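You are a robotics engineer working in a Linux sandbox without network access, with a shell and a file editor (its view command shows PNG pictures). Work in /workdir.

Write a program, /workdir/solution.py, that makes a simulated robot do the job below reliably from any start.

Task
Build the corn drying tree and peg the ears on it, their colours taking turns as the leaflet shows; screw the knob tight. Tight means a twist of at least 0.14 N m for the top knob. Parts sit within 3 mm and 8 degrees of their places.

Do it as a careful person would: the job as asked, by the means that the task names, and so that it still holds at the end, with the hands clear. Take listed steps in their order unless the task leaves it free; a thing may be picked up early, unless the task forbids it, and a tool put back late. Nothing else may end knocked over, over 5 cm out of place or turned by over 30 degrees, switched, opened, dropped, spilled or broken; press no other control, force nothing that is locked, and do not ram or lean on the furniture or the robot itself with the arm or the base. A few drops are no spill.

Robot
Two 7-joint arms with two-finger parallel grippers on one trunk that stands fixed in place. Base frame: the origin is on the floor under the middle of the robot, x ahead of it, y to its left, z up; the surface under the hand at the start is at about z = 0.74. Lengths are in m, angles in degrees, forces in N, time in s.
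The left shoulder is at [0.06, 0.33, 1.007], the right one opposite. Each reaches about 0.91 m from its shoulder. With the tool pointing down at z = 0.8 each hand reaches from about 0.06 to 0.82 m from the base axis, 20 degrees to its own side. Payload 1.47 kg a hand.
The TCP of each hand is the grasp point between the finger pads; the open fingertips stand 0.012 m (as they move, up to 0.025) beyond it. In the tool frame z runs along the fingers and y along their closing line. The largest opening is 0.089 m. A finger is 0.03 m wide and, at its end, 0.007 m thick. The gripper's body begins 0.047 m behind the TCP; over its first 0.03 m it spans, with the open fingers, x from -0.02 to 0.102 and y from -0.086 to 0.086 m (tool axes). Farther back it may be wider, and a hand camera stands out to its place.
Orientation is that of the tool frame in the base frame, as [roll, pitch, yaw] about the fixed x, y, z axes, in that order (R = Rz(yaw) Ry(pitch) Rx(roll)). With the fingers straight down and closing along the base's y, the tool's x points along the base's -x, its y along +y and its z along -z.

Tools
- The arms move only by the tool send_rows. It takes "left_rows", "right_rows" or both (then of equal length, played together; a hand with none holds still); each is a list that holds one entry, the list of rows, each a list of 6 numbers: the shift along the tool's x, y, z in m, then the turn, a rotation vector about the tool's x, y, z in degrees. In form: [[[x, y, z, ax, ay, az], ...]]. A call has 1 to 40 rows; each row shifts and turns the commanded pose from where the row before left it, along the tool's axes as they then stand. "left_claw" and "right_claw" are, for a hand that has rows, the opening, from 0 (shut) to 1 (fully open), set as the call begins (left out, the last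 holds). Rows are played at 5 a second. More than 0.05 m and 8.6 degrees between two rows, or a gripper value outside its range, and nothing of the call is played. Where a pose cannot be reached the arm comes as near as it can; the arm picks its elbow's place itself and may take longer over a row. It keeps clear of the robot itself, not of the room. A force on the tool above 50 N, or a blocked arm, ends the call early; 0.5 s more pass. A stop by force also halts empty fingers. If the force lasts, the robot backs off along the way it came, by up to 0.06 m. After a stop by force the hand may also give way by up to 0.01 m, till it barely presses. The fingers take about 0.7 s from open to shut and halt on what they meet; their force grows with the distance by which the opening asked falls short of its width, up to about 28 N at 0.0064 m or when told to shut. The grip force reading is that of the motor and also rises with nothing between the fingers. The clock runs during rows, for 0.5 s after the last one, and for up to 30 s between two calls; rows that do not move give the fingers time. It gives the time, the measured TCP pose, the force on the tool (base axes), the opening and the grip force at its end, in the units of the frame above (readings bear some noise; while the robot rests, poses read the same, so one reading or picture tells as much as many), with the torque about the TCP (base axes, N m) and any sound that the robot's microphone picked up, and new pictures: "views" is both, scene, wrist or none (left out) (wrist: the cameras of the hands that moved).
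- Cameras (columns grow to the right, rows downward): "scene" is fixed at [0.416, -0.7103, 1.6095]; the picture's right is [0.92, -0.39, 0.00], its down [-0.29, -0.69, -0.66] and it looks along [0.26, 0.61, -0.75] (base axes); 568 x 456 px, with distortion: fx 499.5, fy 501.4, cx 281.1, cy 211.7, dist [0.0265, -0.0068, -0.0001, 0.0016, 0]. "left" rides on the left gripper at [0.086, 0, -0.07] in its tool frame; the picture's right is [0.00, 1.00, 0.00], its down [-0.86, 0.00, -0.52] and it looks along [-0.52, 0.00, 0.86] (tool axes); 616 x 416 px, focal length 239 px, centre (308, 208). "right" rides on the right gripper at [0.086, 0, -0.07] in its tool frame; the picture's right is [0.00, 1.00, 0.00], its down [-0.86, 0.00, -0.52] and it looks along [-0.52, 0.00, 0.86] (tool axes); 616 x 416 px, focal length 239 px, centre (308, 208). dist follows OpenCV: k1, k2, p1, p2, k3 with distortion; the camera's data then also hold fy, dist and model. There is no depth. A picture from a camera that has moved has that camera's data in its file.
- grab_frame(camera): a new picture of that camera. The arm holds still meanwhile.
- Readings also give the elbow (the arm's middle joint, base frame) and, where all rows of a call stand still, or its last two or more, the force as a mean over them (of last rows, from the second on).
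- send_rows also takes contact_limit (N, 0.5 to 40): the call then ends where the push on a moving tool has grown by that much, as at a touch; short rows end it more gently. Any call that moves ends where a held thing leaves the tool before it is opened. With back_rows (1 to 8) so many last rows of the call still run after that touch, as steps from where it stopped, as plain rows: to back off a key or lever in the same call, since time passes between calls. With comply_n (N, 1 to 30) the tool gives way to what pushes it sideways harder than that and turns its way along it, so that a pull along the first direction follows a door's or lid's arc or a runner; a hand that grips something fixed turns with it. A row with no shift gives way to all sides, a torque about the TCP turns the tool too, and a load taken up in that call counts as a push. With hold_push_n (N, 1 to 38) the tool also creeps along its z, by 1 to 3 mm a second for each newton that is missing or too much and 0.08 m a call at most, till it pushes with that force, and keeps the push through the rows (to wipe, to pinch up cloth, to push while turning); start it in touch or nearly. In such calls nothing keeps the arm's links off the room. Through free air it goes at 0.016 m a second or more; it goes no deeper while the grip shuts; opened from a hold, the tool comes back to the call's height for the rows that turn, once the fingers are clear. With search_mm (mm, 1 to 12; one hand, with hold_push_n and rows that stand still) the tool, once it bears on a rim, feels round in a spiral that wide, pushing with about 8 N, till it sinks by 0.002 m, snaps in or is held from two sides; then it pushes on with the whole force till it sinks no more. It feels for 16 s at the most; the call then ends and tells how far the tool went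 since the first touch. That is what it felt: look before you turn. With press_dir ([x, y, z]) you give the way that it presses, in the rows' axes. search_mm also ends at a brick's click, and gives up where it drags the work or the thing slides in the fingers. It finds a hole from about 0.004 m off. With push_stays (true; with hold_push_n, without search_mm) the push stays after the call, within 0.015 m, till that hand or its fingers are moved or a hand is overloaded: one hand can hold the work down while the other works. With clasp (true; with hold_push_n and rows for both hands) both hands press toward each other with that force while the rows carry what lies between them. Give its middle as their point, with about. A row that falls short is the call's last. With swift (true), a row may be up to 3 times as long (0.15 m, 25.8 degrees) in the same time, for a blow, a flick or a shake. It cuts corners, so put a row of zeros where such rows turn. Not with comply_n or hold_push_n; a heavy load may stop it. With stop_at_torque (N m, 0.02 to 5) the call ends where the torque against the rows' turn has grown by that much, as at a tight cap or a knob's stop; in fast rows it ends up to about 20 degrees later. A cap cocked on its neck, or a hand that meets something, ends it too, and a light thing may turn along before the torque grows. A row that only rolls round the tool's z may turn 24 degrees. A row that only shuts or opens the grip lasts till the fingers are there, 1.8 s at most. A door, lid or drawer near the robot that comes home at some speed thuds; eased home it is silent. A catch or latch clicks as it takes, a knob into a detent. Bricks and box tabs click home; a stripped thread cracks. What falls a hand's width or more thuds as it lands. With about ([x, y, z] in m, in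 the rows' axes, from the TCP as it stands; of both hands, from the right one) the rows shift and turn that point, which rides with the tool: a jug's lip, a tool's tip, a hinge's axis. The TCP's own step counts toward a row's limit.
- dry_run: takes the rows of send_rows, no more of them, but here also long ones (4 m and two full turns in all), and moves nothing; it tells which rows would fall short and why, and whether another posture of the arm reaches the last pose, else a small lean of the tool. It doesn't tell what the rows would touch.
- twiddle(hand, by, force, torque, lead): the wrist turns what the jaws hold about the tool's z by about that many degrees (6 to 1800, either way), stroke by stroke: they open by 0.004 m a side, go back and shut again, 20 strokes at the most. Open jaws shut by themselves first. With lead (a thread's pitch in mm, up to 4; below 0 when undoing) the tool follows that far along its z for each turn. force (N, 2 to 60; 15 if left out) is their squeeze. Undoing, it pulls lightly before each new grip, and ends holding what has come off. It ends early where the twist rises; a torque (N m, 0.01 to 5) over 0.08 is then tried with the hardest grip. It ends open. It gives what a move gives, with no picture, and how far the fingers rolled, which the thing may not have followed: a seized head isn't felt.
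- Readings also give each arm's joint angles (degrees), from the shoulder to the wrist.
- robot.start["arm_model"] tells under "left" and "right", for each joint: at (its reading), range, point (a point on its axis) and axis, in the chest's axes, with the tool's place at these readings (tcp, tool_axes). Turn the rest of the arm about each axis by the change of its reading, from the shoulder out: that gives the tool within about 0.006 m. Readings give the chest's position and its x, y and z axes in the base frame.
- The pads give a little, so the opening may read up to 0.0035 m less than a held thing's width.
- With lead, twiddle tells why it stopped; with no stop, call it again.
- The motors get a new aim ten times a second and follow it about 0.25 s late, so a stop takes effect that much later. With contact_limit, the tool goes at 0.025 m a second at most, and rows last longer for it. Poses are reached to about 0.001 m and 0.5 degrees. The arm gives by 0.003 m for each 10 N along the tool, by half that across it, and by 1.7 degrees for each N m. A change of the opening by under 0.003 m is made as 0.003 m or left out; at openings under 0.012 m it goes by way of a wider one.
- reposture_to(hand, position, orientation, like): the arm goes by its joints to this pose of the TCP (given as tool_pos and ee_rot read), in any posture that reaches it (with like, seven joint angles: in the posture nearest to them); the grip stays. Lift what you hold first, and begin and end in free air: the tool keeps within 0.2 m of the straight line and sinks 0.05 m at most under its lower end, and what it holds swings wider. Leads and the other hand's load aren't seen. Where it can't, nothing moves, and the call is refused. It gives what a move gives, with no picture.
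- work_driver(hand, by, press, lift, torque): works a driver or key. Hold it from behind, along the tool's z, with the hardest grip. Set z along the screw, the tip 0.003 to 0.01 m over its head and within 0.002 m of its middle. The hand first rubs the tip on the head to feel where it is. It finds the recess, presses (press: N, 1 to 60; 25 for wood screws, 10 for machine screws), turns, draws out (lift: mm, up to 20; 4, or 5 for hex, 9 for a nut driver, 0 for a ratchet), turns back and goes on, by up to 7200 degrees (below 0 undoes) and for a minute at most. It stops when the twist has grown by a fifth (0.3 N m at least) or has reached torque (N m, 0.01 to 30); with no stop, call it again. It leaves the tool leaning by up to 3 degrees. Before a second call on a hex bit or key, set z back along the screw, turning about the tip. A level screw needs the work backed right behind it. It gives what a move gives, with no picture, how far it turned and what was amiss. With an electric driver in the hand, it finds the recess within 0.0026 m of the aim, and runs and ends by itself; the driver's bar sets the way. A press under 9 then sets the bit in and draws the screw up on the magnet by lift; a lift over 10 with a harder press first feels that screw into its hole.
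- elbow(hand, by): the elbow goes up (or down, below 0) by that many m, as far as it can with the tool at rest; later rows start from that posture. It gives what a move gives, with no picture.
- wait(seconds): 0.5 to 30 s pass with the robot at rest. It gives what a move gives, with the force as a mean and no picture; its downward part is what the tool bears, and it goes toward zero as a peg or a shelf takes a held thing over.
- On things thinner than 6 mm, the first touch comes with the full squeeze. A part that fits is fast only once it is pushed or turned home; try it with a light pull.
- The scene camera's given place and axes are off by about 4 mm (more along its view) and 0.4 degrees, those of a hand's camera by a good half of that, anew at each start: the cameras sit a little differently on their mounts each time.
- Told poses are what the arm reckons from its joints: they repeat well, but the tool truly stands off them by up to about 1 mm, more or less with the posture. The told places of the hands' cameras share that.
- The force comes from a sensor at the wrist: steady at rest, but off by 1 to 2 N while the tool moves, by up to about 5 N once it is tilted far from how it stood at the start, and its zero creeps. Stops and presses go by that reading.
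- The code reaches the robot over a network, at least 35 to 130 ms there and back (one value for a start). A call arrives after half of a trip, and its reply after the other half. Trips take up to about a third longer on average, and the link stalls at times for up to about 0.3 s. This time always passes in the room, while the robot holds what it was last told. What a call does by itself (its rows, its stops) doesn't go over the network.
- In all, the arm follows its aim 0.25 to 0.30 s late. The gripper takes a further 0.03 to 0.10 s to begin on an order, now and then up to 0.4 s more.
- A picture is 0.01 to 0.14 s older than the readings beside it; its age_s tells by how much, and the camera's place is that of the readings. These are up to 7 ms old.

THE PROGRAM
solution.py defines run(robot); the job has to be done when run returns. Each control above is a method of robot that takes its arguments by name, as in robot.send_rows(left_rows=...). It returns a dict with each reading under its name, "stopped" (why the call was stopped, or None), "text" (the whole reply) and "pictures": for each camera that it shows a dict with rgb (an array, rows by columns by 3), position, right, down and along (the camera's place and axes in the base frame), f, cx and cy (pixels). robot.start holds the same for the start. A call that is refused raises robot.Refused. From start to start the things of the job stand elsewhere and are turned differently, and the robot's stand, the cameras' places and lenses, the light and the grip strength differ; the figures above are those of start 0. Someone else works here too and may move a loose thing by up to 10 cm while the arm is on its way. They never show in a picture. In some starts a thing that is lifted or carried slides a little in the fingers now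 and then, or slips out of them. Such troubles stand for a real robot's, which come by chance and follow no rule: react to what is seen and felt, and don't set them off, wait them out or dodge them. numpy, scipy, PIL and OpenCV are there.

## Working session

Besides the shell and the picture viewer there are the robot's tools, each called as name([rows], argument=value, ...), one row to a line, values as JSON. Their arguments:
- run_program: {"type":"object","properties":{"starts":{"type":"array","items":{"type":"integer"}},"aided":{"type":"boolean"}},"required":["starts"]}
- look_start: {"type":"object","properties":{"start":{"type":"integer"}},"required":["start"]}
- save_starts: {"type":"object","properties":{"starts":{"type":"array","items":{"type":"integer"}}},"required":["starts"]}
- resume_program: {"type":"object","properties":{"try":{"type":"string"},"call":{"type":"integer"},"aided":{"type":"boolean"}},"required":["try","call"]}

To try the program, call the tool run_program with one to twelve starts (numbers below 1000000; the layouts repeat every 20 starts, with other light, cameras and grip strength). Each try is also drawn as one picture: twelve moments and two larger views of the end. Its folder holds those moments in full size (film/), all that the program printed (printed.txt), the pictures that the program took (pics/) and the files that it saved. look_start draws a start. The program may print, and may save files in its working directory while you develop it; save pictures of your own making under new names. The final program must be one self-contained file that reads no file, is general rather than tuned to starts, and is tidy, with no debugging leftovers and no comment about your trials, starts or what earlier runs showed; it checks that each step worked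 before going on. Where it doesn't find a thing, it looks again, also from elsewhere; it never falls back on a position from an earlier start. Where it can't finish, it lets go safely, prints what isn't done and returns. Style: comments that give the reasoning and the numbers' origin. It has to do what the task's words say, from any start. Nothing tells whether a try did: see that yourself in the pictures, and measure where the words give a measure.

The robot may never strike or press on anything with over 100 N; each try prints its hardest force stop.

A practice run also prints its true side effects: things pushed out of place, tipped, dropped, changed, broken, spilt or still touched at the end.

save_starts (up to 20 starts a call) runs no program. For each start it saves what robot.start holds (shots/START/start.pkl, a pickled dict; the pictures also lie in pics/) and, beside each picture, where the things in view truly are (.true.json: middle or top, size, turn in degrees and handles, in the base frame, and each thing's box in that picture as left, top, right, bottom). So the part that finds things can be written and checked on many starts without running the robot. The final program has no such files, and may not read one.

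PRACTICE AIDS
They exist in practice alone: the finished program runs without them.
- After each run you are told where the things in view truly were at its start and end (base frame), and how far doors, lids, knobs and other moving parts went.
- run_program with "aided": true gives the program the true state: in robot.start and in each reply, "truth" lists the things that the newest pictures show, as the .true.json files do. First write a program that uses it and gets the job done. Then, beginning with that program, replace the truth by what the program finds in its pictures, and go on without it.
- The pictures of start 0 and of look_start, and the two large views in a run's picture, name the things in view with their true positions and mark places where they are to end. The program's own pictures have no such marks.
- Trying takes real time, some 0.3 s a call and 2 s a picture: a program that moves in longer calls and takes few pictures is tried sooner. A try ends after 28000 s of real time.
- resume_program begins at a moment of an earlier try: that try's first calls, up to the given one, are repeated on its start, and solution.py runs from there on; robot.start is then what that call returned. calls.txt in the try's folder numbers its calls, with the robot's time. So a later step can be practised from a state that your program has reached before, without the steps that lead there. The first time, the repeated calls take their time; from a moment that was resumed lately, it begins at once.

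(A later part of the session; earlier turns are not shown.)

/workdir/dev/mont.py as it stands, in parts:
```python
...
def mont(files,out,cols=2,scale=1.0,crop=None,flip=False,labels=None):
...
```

View /workdir/v/a.png

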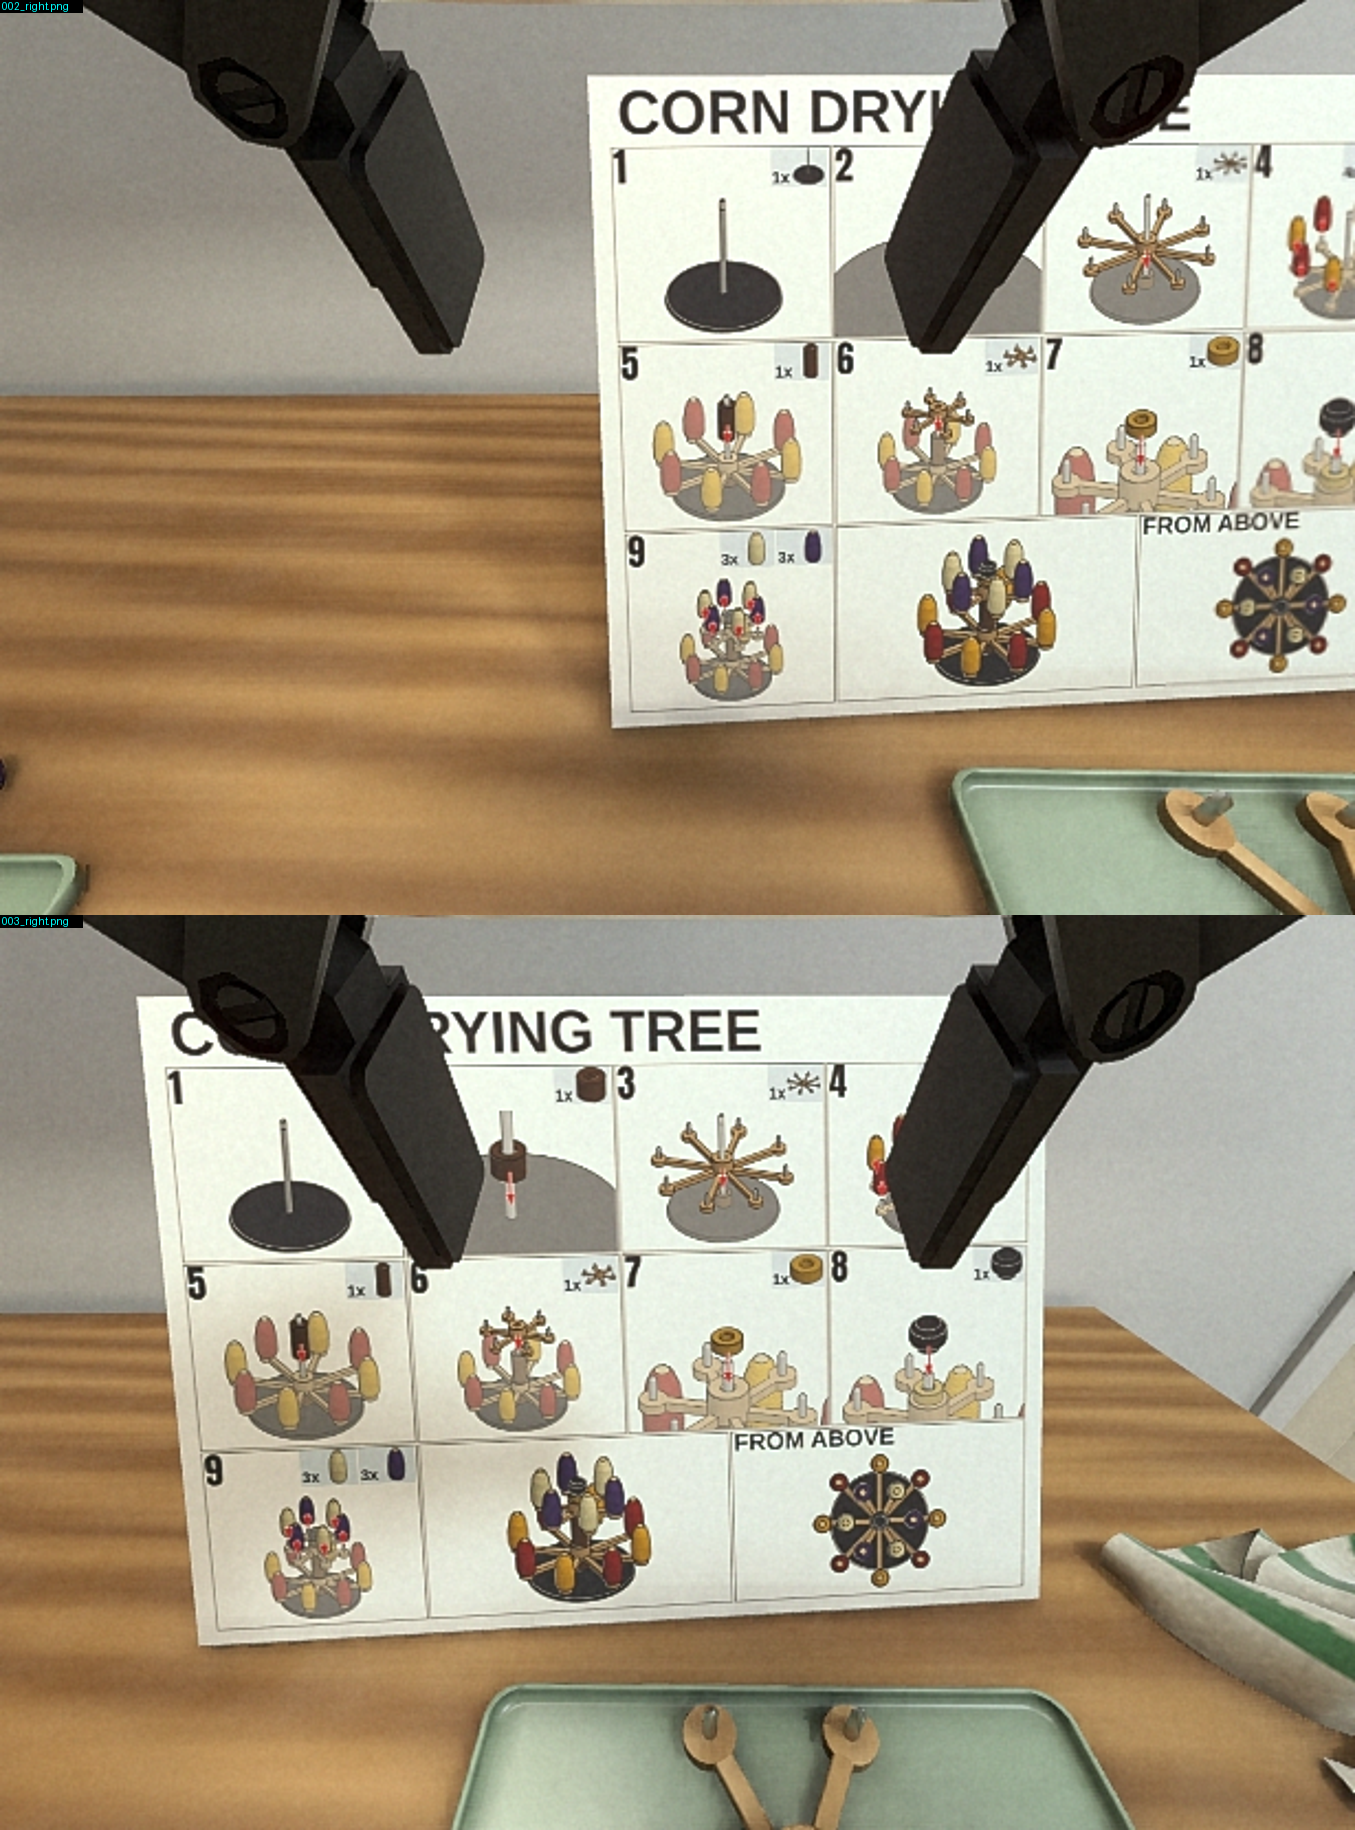

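View /workdir/v/b.png

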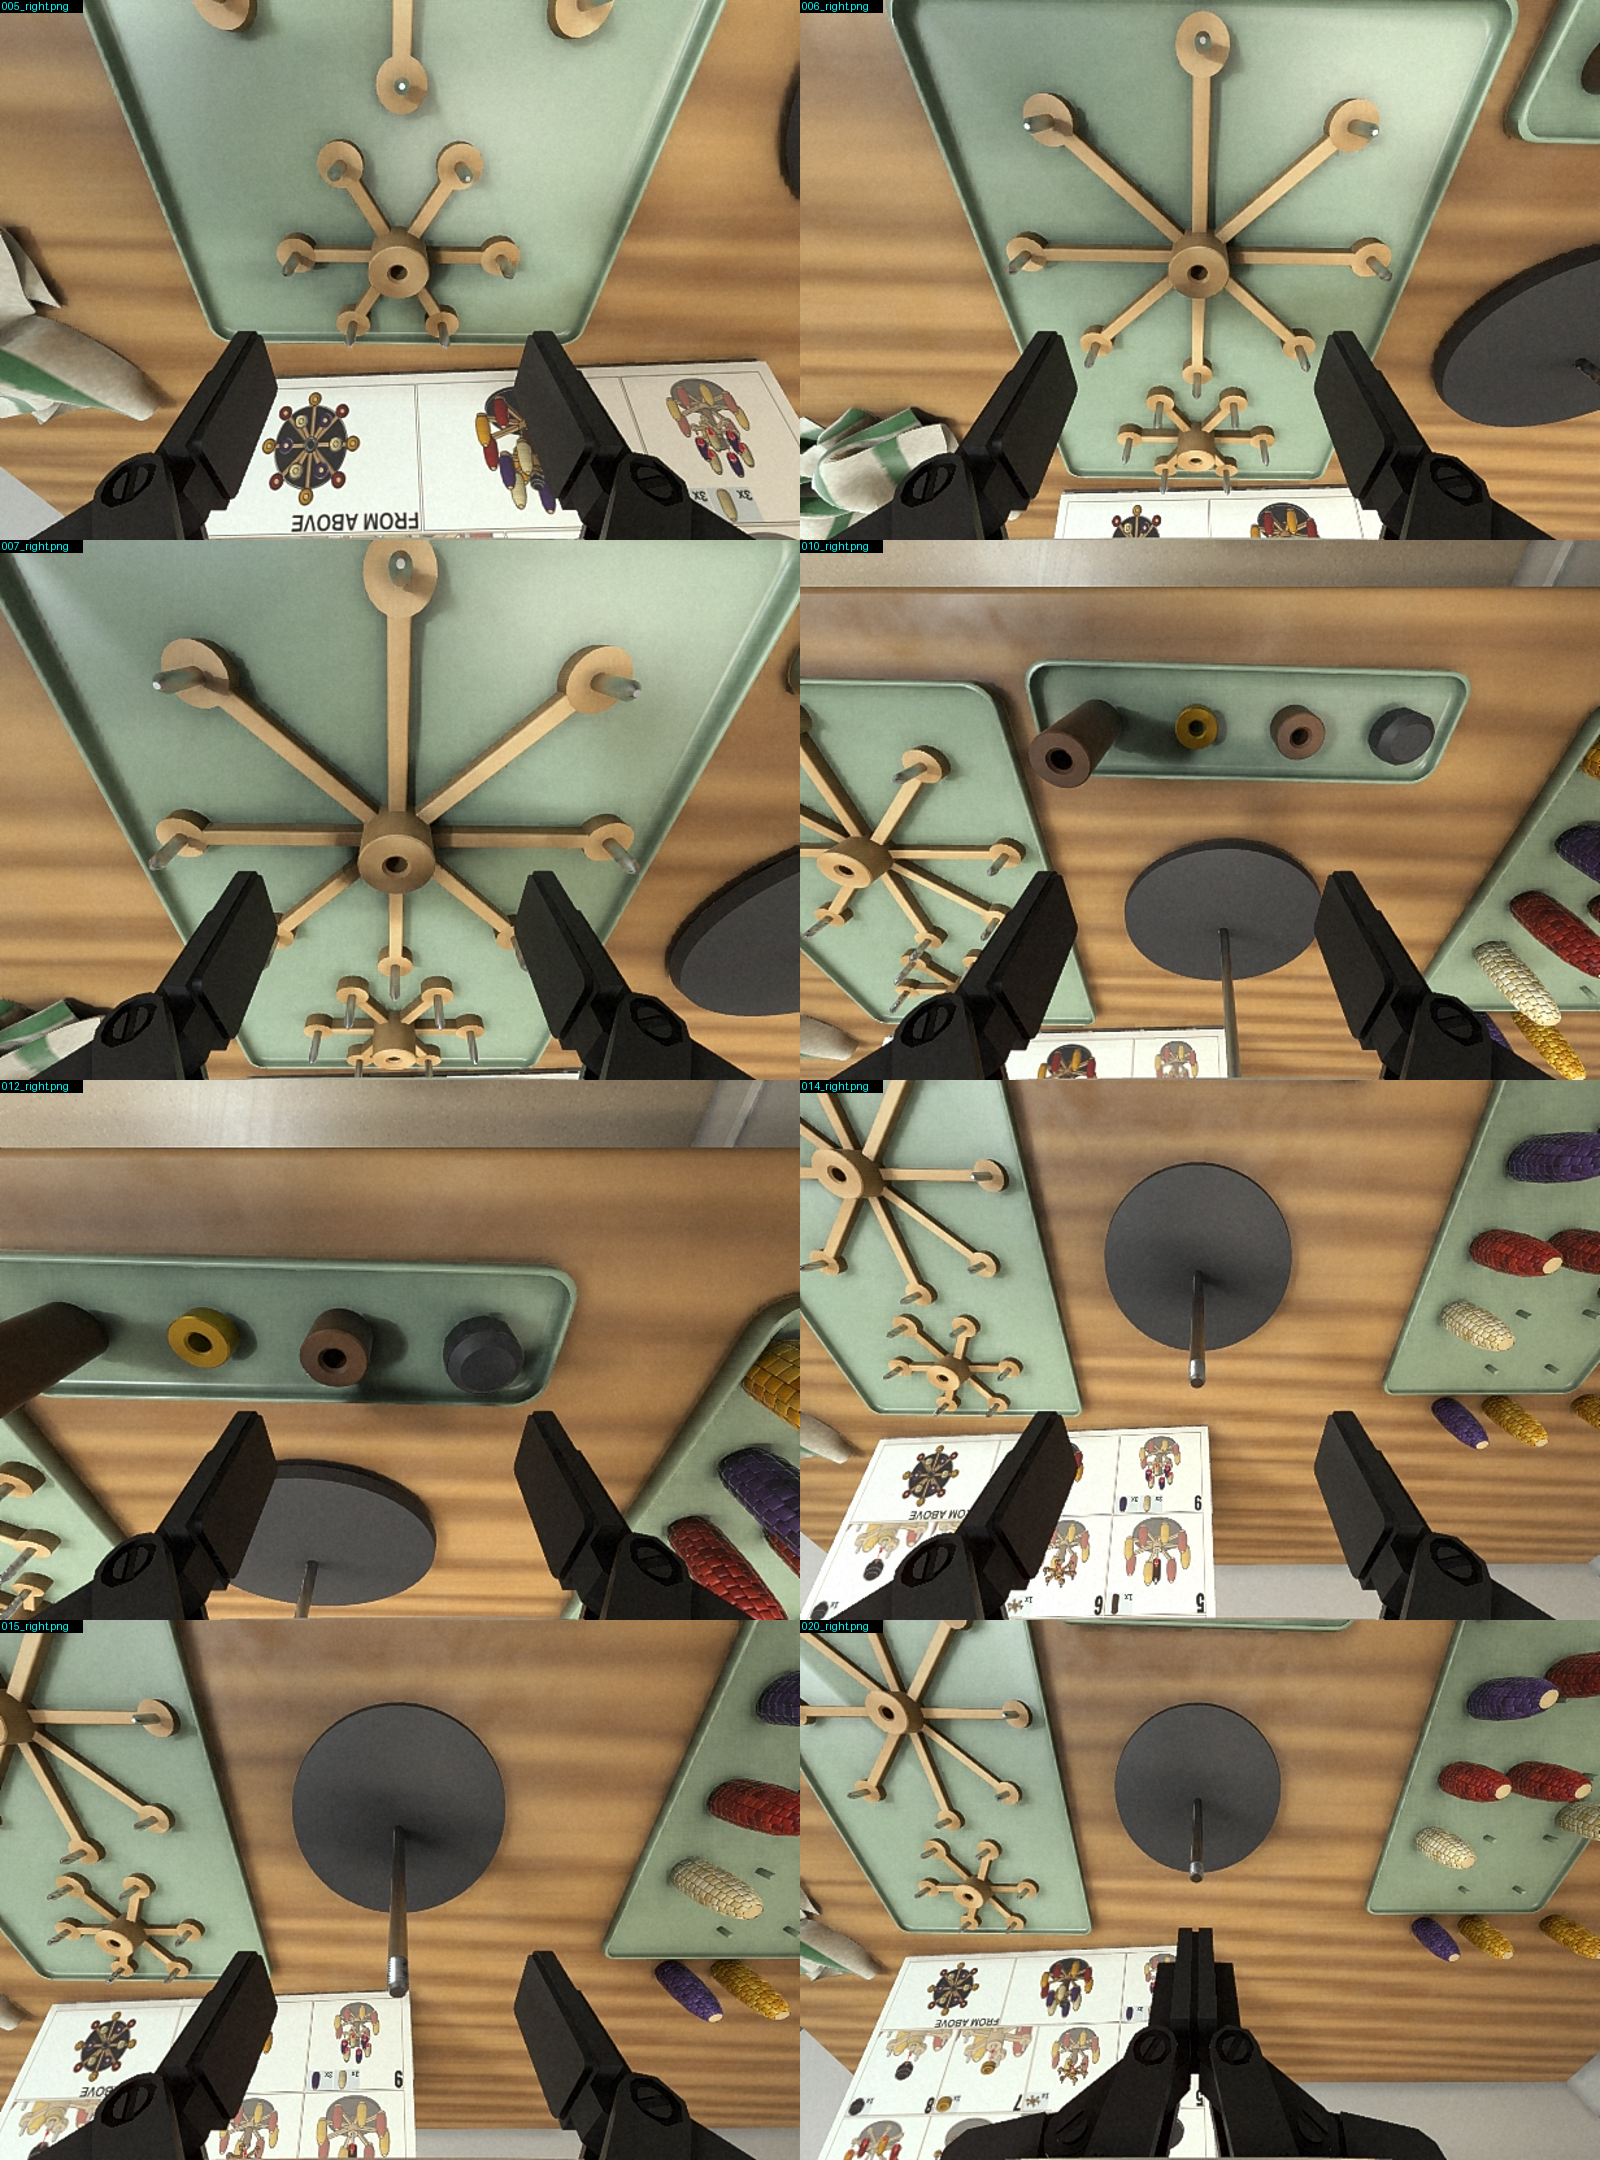

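View /workdir/v/c.png

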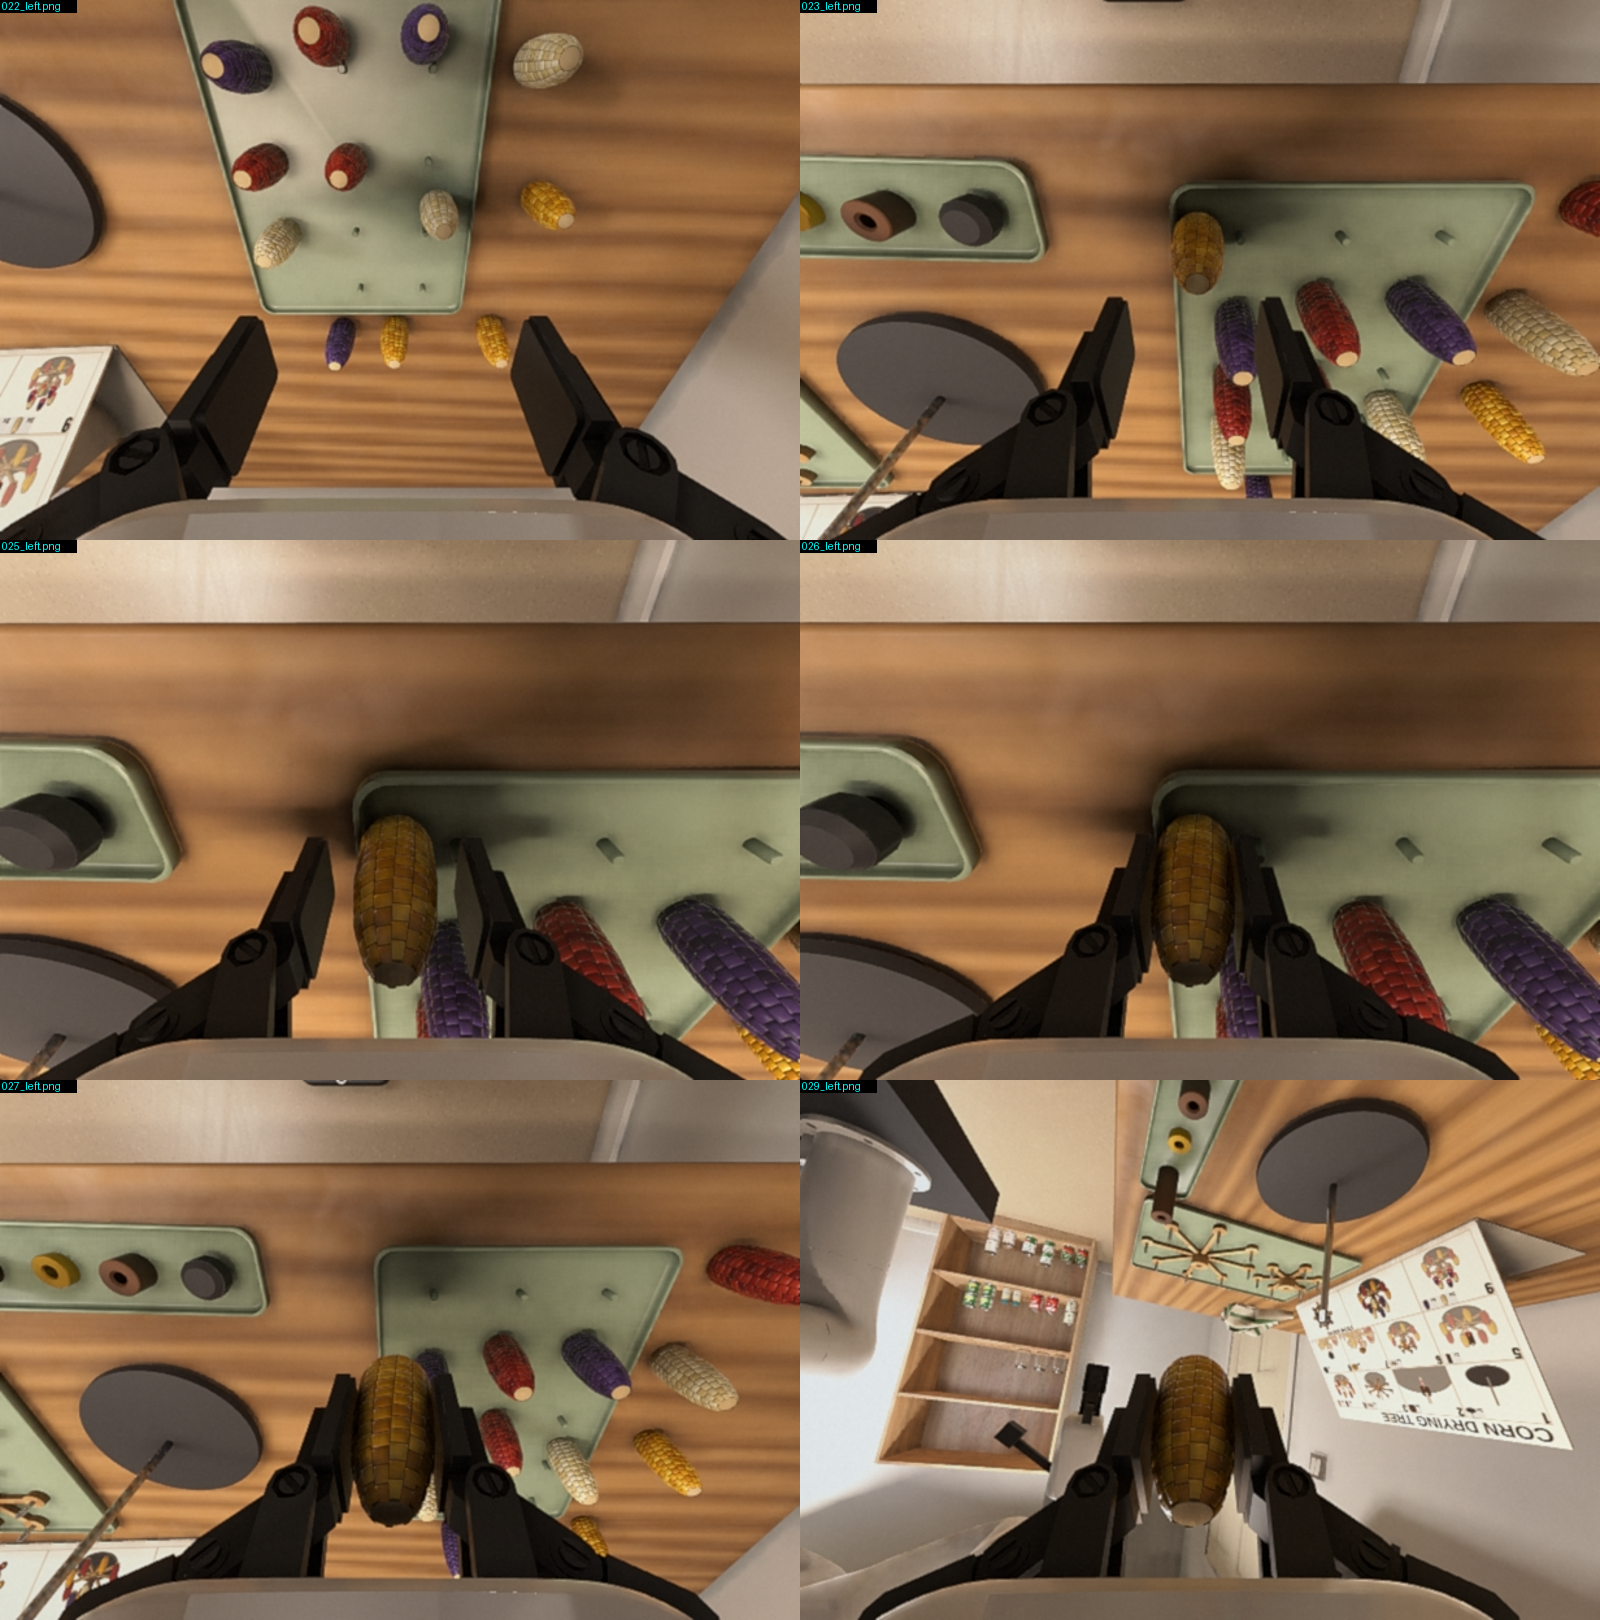

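```bash
cd /workdir && cat > dev/f1.py <<'E'
import cv2,numpy as np,json,pickle
from scipy.spatial.transform import Rotation as Rot
np.set_printoptions(precision=4,suppress=True,linewidth=200)
A=[]
for s in range(20):
    d=pickle.load(open(f'shots/{s}/start.pkl','rb'))
    for c in('left','right'):
        p=d['pictures'][c];R=Rot.from_euler('xyz',d[c+'_ee_rot'],degrees=True).as_matrix()
        A.append([*(R.T@(p['position']-d[c+'_tool_pos'])),*(R.T@p['along']),*(R.T@p['right']),d[c+'_gripper_width']])
A=np.array(A);print(A.mean(0),A.std(0))
im=cv2.imread('runs/002_start0/pics/002_right.png')
S=4
v=np.clip(255*(im/255.)**0.5,0,255).astype(np.uint8)[230:416,0:616]
v=cv2.resize(v,None,fx=2.6,fy=2.6,interpolation=cv2.INTER_CUBIC)
ims=[v]
for n in ('018','019'):
    im=cv2.imread(f'runs/002_start0/pics/{n}_right.png')
    ims.append(cv2.resize(np.clip(255*(im/255.)**0.5,0,255).astype(np.uint8)[230:416],None,fx=2.6,fy=2.6,interpolation=cv2.INTER_CUBIC))
cv2.imwrite('v/a.png',np.vstack(ims))
E
python3 dev/f1.py; P=runs/002_start0/pics; python3 - <<'E'
import sys; sys.path.insert(0,'/workdir/dev')
from mont import mont
from PIL import Image
import numpy as np
P='/workdir/runs/002_start0/pics/'
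L=[('030_right',(270,190,370,270)),('012_right',(110,160,210,240)),('012_right',(215,165,315,245)),('012_right',(320,170,420,250)),('015_right',(260,225,360,305)),('007_right',(100,60,200,140)),('007_right',(255,195,355,275)),('025_left',(0,190,100,270)),('007_right',(420,195,520,275))]
mont([(255*(np.array(Image.open(P+n+'.png').convert('RGB').crop(c))/255)**0.7).astype(np.uint8) for n,c in L],'/workdir/v/b.png',3,5)
E
```

```text
[ 0.0858 -0.     -0.0707 -0.5172 -0.0004  0.8559 -0.0004  1.      0.0002  0.0888] [0.0004 0.0003 0.0002 0.0009 0.0009 0.0006 0.0008 0.     0.0009 0.0001]
```

View /workdir/v/a.png

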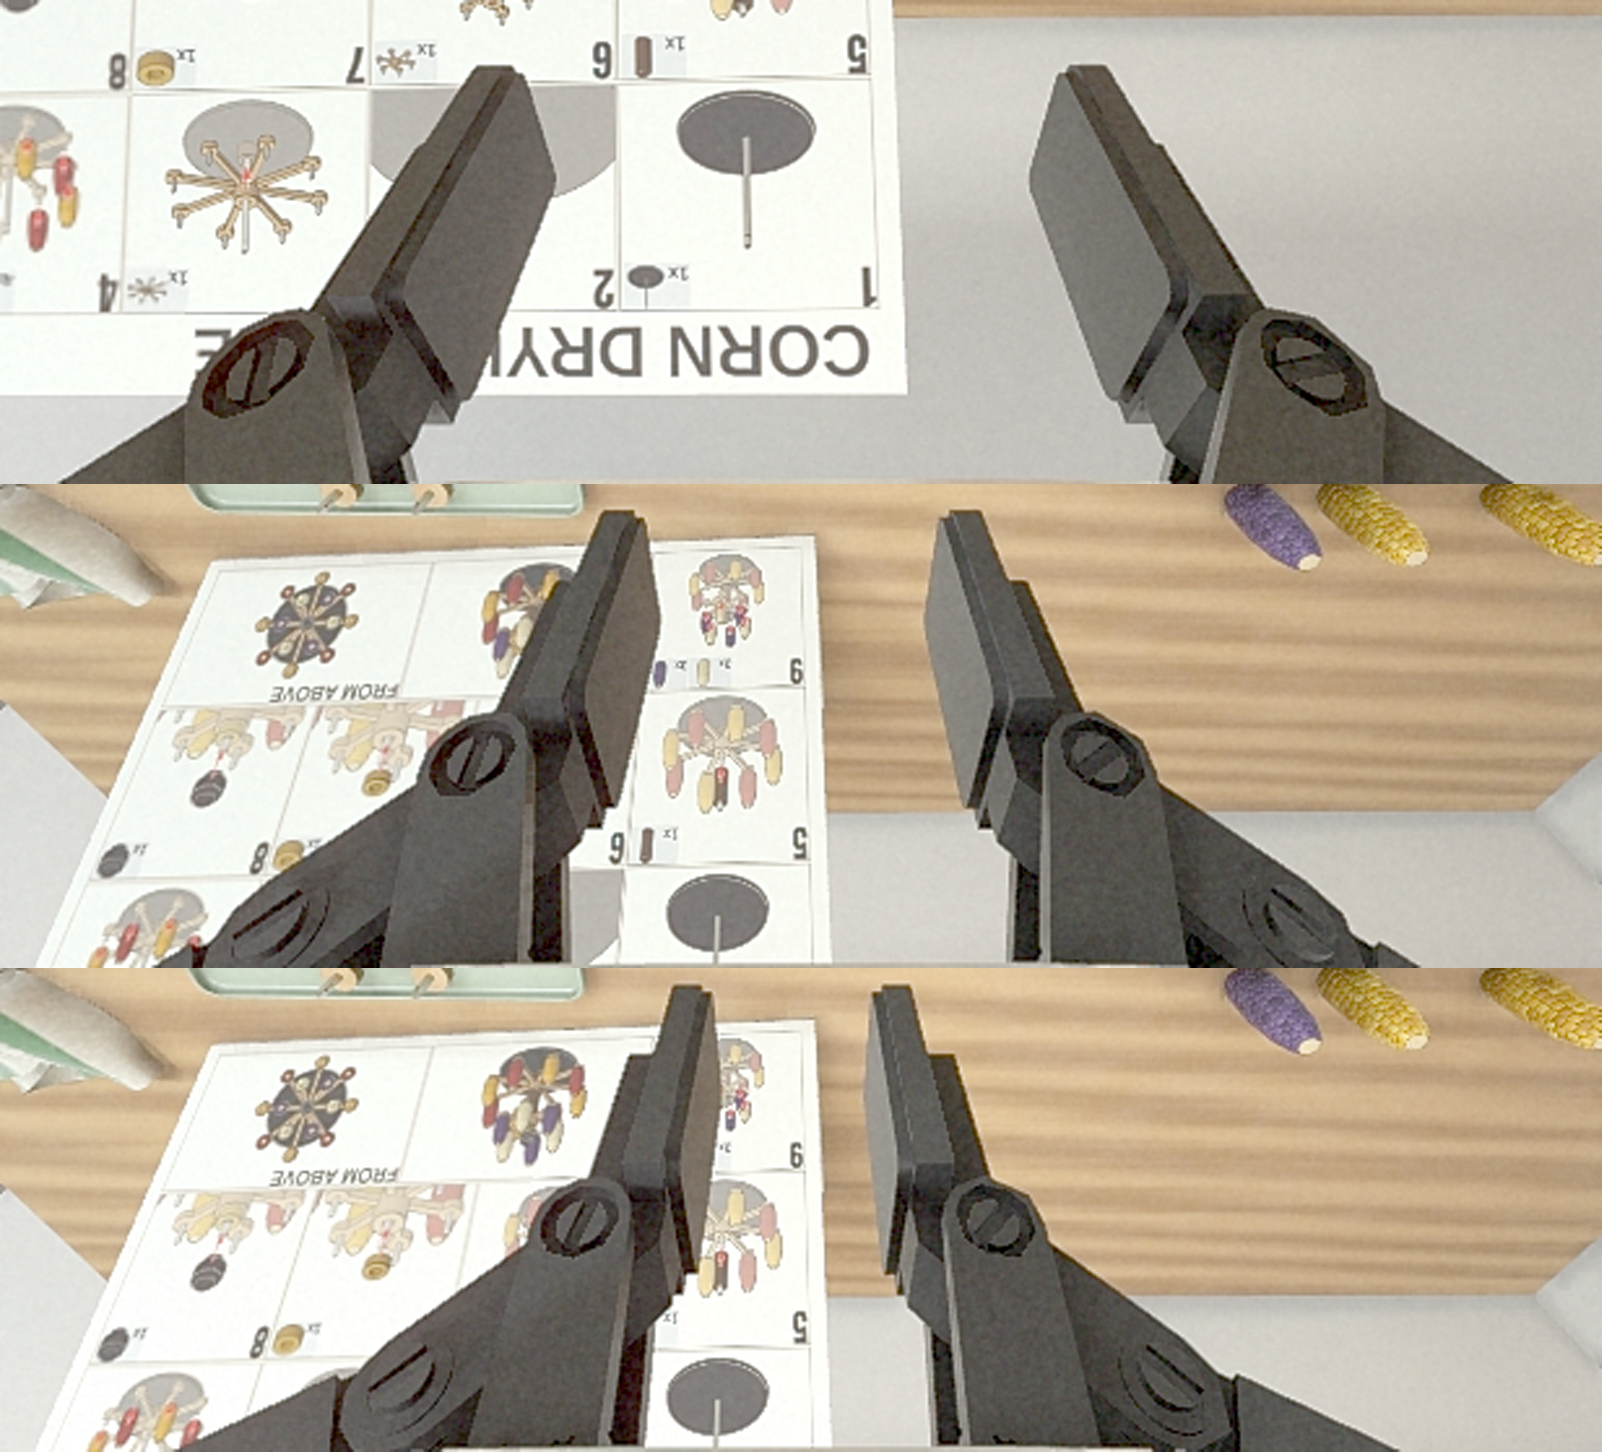

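View /workdir/v/b.png

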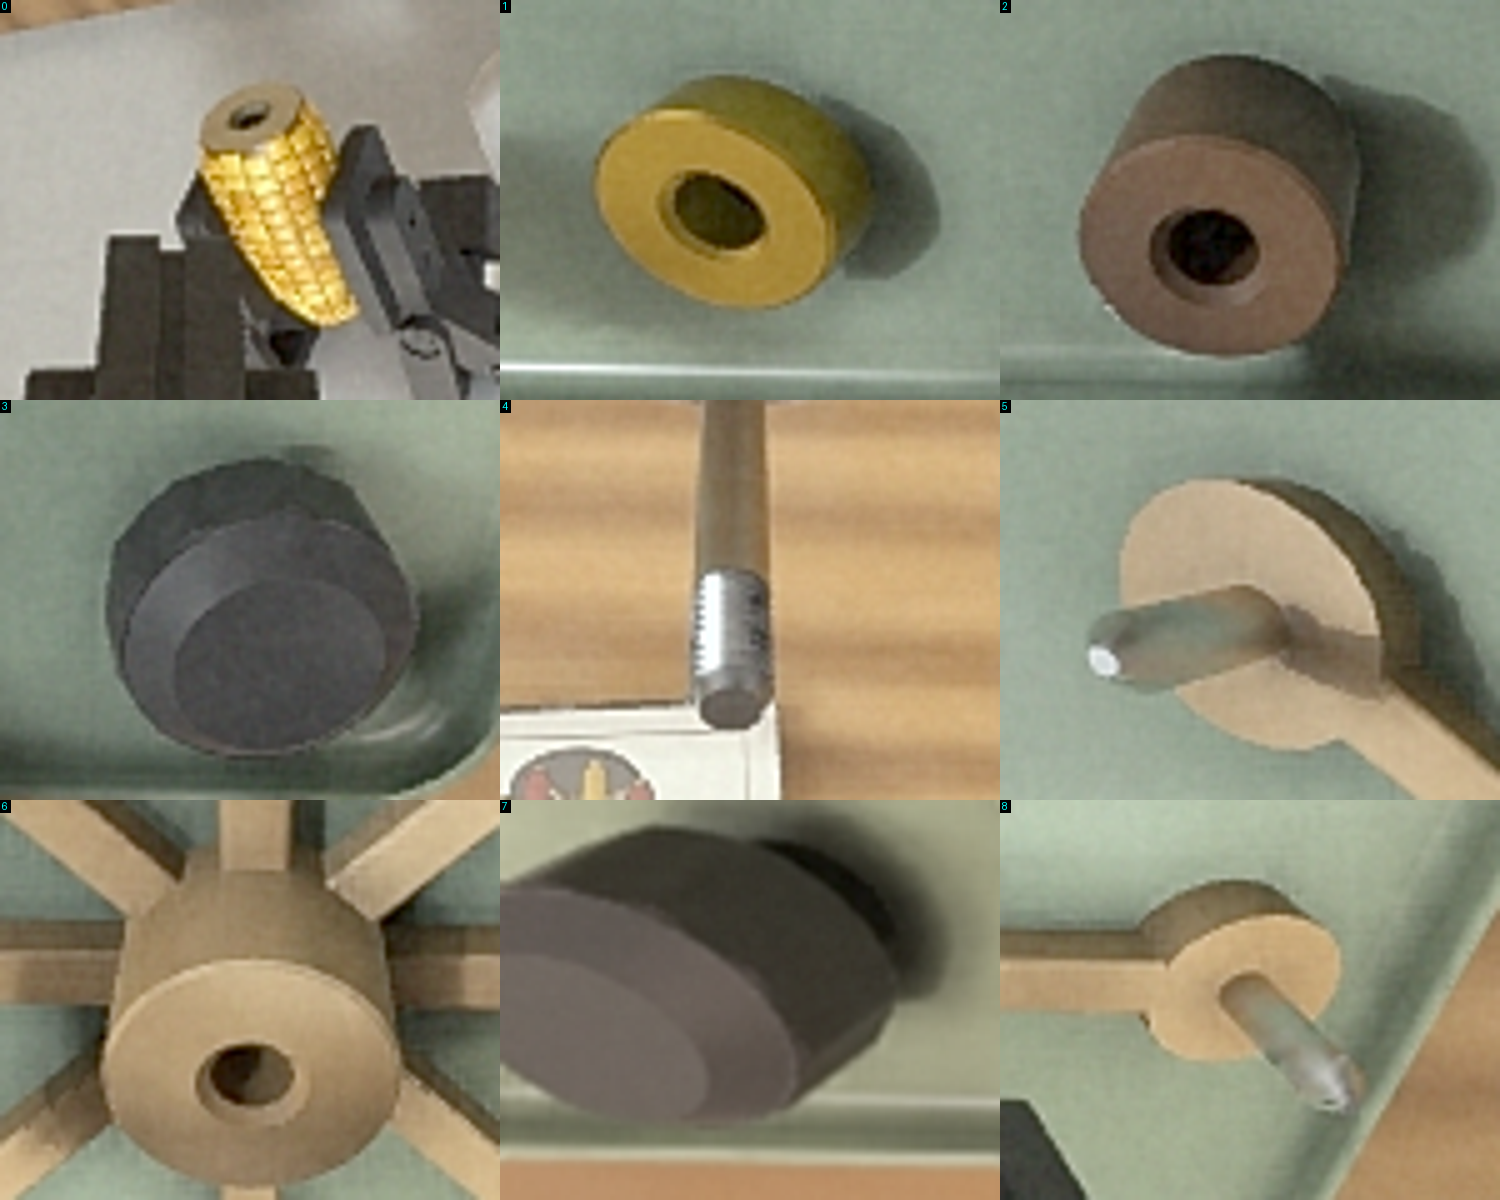

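```bash
cd /workdir && df -h . | tail -1 && cat > dev/xlib.py <<'E'
import numpy as np, cv2, pickle, json, time
from scipy.spatial.transform import Rotation as Rot
np.set_printoptions(precision=4,suppress=True,linewidth=200)
CAMP=np.array([0.0858,0,-0.0707]); CAMR=np.array([[0,1,0],[-0.856,0,-0.517],[-0.517,0,0.856]]).T
def ori(h=0.0,tilt=0.0):
    return Rot.from_euler('z',h,degrees=True).as_matrix()@Rot.from_euler('y',-tilt,degrees=True).as_matrix()@np.diag([1.,-1,-1])
LOG=[]
Z=[0.]*6
class Arm:
    def __init__(s,robot,side):
        s.r=robot; s.side=side; s.take(robot.start); s.sync()
        h=np.degrees(np.arctan2(s.R[1,0],s.R[0,0])); s.t=np.degrees(np.arcsin(s.R[2,0]))
        s.h=(h%360 if side=='left' else h%360)-(360 if side=='left' else 0) if abs(h)>150 else h
    def sync(s): s.cp=s.p.copy(); s.cR=s.R.copy()
    def take(s,rep):
        s.rep=rep
        s.p=np.array(rep[s.side+'_tool_pos']); s.R=Rot.from_euler('xyz',rep[s.side+'_ee_rot'],degrees=True).as_matrix()
        s.F=np.array(rep[s.side+'_force']);s.T=np.array(rep[s.side+'_torque']); s.w=rep[s.side+'_gripper_width']; s.q=np.array(rep[s.side+'_joint angles'])
        return rep
    def extra(s):
        return [l for l in s.rep['text'].split('\n') if not l.startswith(('time','left_','right_','chest','left joints','right joints'))]
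    def send(s,rows,claw=None,tag='',**kw):
        a={s.side+'_rows':[[[float(x) for x in r] for r in rows]]}
        if claw is not None:a[s.side+'_claw']=float(claw)
        rep=s.take(s.r.send_rows(**a,**kw))
        for r in rows:
            s.cp=s.cp+s.cR@np.array(r[:3]); s.cR=s.cR@Rot.from_rotvec(r[3:],degrees=True).as_matrix()
        s.say(tag)
        return rep
    def say(s,tag):
        rep=s.rep;c=''
        if s.side in rep['pictures']:
            P=rep['pictures'][s.side];Rc=np.array([P['right'],P['down'],P['along']]).T@CAMR.T; pc=P['position']-Rc@CAMP
            c=f"cam {((pc-s.cp)*1000).round(2)} {Rot.from_matrix(Rc@s.cR.T).as_rotvec(degrees=True).round(2)}"
            LOG.append(dict(side=s.side,tag=tag,cp=s.cp,cR=s.cR,p=s.p,R=s.R,w=s.w,pic=P,truth=rep.get('truth')))
        print(s.side[0],rep['time'],tag,s.cp,'err',((s.p-s.cp)*1000).round(1),Rot.from_matrix(s.R@s.cR.T).as_rotvec(degrees=True).round(2),c,'F',s.F,'w',s.w,rep['stopped'] or '',*s.extra())
    def go(s,p,h=None,t=None,claw=None,step=0.04,settle=1,**kw):
        h=s.h if h is None else h; t=s.t if t is None else t; p=np.array(p,float)
        n=int(max(1,np.ceil(np.linalg.norm(p-s.cp)/step),np.ceil(np.hypot(h-s.h,t-s.t)/8)))
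        rows=[];p0=s.cp;R0=s.cR
        for k in range(1,n+1):
            a=k/n;p1=s.cp+(p-s.cp)*a;R1=ori(s.h+(h-s.h)*a,s.t+(t-s.t)*a)
            rows.append([*(R0.T@(p1-p0)),*Rot.from_matrix(R0.T@R1).as_rotvec(degrees=True)]);p0,R0=p1,R1
        rows+=[Z]*settle; s.h=h;s.t=t
        while len(rows)>40:
            s.send(rows[:40],claw);rows=rows[40:]
        return s.send(rows,claw,**kw)
    def grip(s,claw,n=1,**kw):
        return s.send([Z]*n,claw,**kw)
    def look(s,target,dist,h=0,t=0,**kw):
        R=ori(h,t); c=np.array(target)-dist*(R@CAMR[:,2])
        return s.go(c-R@CAMP,h,t,views='wrist',**kw)
def run(robot):
    try: main(robot)
    finally: pickle.dump(LOG,open('log.pkl','wb'))
E
cat > dev/e2.py <<'E'
def main(robot):
    L=Arm(robot,'left');R=Arm(robot,'right')
    L.go([0.45,0.40,1.05],-170,0)
    W=[0.538,-0.357,0.75]
    for h,t,d in [(150,0,0.2),(90,0,0.2),(30,0,0.2),(0,30,0.2),(-30,15,0.25),(-90,0,0.2),(-150,0,0.2)]:
        R.look(W,d,h,t,tag='wheel');print(R.q)
    R.go([0.5,-0.3,1.0],-90,0)
    for h,t,d in [(-90,0,0.22),(0,0,0.22),(0,25,0.22),(90,0,0.22)]:
        R.look([0.616,-0.098,0.86],d,h,t,tag='foot');print(R.q)
    R.go([0.42,-0.1,0.97],90,0)
    for h,t,d,y in [(90,0,0.22,-0.1),(0,0,0.22,-0.1),(0,0,0.14,-0.04),(0,25,0.15,-0.04),(0,0,0.22,-0.04),(-90,0,0.22,-0.06)]:
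        R.look([0.447,y,0.75],d,h,t,tag='parts');print(R.q)
    R.go([0.42,-0.1,1.0],-90,0)
    R.go([0.42,-0.4,1.0],0,0)
    R.go([0.62,-0.3,1.0],0,70,views='wrist',tag='fing')
    for c in (0.75,0.5,0.3,0,1):R.grip(c,2,views='wrist',tag='fing')
    for h,t,d in [(-150,0,0.22),(-90,0,0.22),(-30,0,0.22),(0,30,0.22),(30,15,0.27),(90,0,0.22),(140,0,0.22)]:
        L.look([0.58,0.25,0.77],d,h,t,tag='ears');print(L.q)
    L.go([0.6,0.3,1.0],0,70,views='wrist',tag='fing')
    for c in (0.75,0.5,0.3,0,1):L.grip(c,2,views='wrist',tag='fing')
    # each hand seen by the other
    L.go([0.45,0.12,1.05],0,0,claw=0.45)
    R.go([0.45,-0.3,1.05],90,0)
    R.go([0.45,-0.2,1.05],90,80,views='both',tag='hand');print(R.q)
    L.go([0.45,0.12,1.05],90,0)
    R.grip(1,views='both',tag='hand')
    L.go([0.45,0.12,1.05],-90,0)
    R.grip(1,views='both',tag='hand')
E
cat dev/xlib.py dev/e2.py > solution.py
```

```text
/dev/vda        252G  1.5G   80G   2% /
```

run_program(starts=[0], aided=true)

```text
start 0: the program ran to its end; ended at 105 s after 48 calls; force stops 0; side effects: none; picture: runs/003_start0/film.png
truly, at the start (base frame, m): drying tree foot middle [0.616, -0.098, 0.827], turned -176.0 degrees; short spacer middle [0.448, -0.064, 0.754], turned -91.0 degrees; large peg wheel middle [0.538, -0.357, 0.758], turned -91.0 degrees; yellow corn ear middle [0.78, 0.364, 0.772], turned 71.0 degrees; red corn ear middle [0.514, 0.212, 0.776], turned -110.0 degrees; yellow corn ear middle [0.781, 0.256, 0.772], turned 32.0 degrees; red corn ear middle [0.444, 0.369, 0.772], turned -14.0 degrees; yellow corn ear middle [0.462, 0.127, 0.776], turned 112.0 degrees; red corn ear middle [0.595, 0.22, 0.776], turned -90.0 degrees; yellow corn ear middle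 [0.627, 0.386, 0.772], turned 38.0 degrees; red corn ear middle [0.595, 0.154, 0.776], turned -90.0 degrees; long spacer middle [0.445, -0.177, 0.774], turned -91.0 degrees; small peg wheel middle [0.72, -0.36, 0.758], turned -91.0 degrees; purple corn ear middle [0.784, 0.196, 0.772], turned -3.0 degrees; cream corn ear middle [0.634, 0.295, 0.776], turned 119.0 degrees; purple corn ear middle [0.513, 0.278, 0.776], turned -67.0 degrees
truly, at the end (base frame, m): drying tree foot middle [0.616, -0.098, 0.827], turned -176.0 degrees; short spacer middle [0.448, -0.064, 0.754], turned -91.0 degrees; large peg wheel middle [0.538, -0.357, 0.758], turned -91.0 degrees; yellow corn ear middle [0.78, 0.364, 0.772], turned 71.0 degrees; red corn ear middle [0.514, 0.212, 0.776], turned -110.0 degrees; yellow corn ear middle [0.781, 0.256, 0.772], turned 32.0 degrees; red corn ear middle [0.444, 0.369, 0.772], turned -14.0 degrees; yellow corn ear middle [0.462, 0.127, 0.776], turned 112.0 degrees; red corn ear middle [0.595, 0.22, 0.776], turned -90.0 degrees; yellow corn ear middle [0.627, 0.386, 0.772], turned 38.0 degrees; red corn ear middle [0.595, 0.154, 0.776], turned -90.0 degrees; long spacer middle [0.445, -0.177, 0.774], turned -91.0 degrees; small peg wheel middle [0.72, -0.36, 0.758], turned -91.0 degrees; purple corn ear middle [0.784, 0.196, 0.772], turned -3.0 degrees; cream corn ear middle [0.634, 0.295, 0.776], turned 119.0 degrees; purple corn ear middle [0.513, 0.278, 0.776], turned -67.0 degrees
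 0.48 -0.43  0.47] [-0.03  0.04  0.1 ] F [0.3 0.5 0.2] w 0.0888 
[ 59.4  -1.6 -53.1 144.8 -34.2   7.6  38.9]
l 71.6 ears [0.589  0.2552 0.9389] err [ 0.5 -0.6  0.4] [-0.1   0.17 -0.1 ] cam [ 1.11 -0.48  0.61] [-0.1   0.23 -0.1 ] F [0.2 0.  0.2] w 0.0888 
[ 58.4   9.6 -49.1 117.7  -3.2  44.7  42.4]
l 74.0 ears [0.58   0.2779 0.8876] err [0.1 0.1 0.1] [-0.2  0.1  0.2] cam [0.35 0.22 0.09] [-0.28  0.08  0.17] F [-0.1 -0.1  0.1] w 0.0888 
[ 52.9  23.  -52.3 111.   22.1  56.5  80.4]
l 76.2 ears [0.5586 0.268  0.8876] err [ 0.4 -0.1 -0.2] [-0.21 -0.09  0.1 ] cam [ 0.39 -0.12  0.2 ] [-0.21 -0.1   0.14] F [ 0.  -0.1  0.2] w 0.0888 
[ 65.9  23.9 -64.4 115.6  26.2  56.3 128.5]
l 81.1 fing [0.6 0.3 1. ] err [-0.4  0.1 -0.3] [ 0.   0.  -0.1] cam [0.42 0.49 0.67] [-0.03  0.04 -0.09] F [0.5 0.5 0.4] w 0.0888 
l 82.4 fing [0.6 0.3 1. ] err [-0.2 -0.3 -0.2] [-0.03  0.   -0.09] cam [0.69 0.12 0.69] [-0.06  0.   -0.12] F [0.6 0.7 0.2] w 0.0667 
l 83.6 fing [0.6 0.3 1. ] err [-0.1 -0.3 -0.2] [-0.03  0.   -0.09] cam [0.69 0.13 0.69] [-0.05  0.   -0.12] F [0.7 0.8 0.2] w 0.044 
l 84.8 fing [0.6 0.3 1. ] err [-0.1 -0.3 -0.2] [-0.03  0.   -0.09] cam [0.69 0.13 0.69] [-0.05  0.   -0.12] F [0.5 0.8 0.2] w 0.0267 
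l 86.1 fing [0.6 0.3 1. ] err [-0.1 -0.3 -0.2] [-0.03  0.   -0.09] cam [0.69 0.13 0.69] [-0.05  0.   -0.12] F [0.5 0.7 0.2] w 0.0 
l 87.7 fing [0.6 0.3 1. ] err [-0.1 -0.3 -0.2] [-0.03  0.   -0.09] cam [0.69 0.12 0.69] [-0.05  0.   -0.13] F [0.4 0.7 0.2] w 0.0888 
l 90.3  [0.45 0.12 1.05] err [-0.1  0.2 -1. ] [-0.1 -0.3 -0.1]  F [-0.2 -0.1  0.2] w 0.0397 
r 94.2  [ 0.45 -0.3   1.05] err [-0.6 -1.1  0.3] [ 0.1 -0.  -0.1]  F [0.1 0.  0. ] w 0.0888 
r 97.0 hand [ 0.45 -0.2   1.05] err [-0.8 -0.7  0.4] [ 0.1  -0.09  0.11] cam [-1.35 -0.87  0.68] [ 0.06 -0.08  0.09] F [-1.2  1.   1.8] w 0.0888 
[ 100.2    6.4 -119.6  132.5   73.8  101.8 -133.8]
l 97.9  [0.45 0.12 1.05] err [-0.2  0.2 -1.3] [  0.16  -0.31 -90.1 ]  F [-0.5 -0.1  0.1] w 0.0397  left hand out of reach, approached as far as the arm can: row 1 (row 1: joint 6, 7 at its end (1 is at the shoulder); short by 0.001 m and 8.0 degrees)
r 98.7 hand [ 0.45 -0.2   1.05] err [-0.8 -0.8  0.4] [ 0.   -0.09  0.11] cam [-1.32 -1.03  0.7 ] [-0.03 -0.08  0.06] F [-1.1  1.   1.8] w 0.0888 
l 104.1  [0.45 0.12 1.05] err [-0.6  0.1 -0.6] [  0.16  -0.31 -90.2 ]  F [-0.4  0.  -0.1] w 0.0397 
r 105.0 hand [ 0.45 -0.2   1.05] err [-0.7 -0.8  0.4] [ 0.   -0.09  0.11] cam [-1.32 -1.02  0.69] [-0.03 -0.08  0.06] F [-1.2  1.   2. ] w 0.0888
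```

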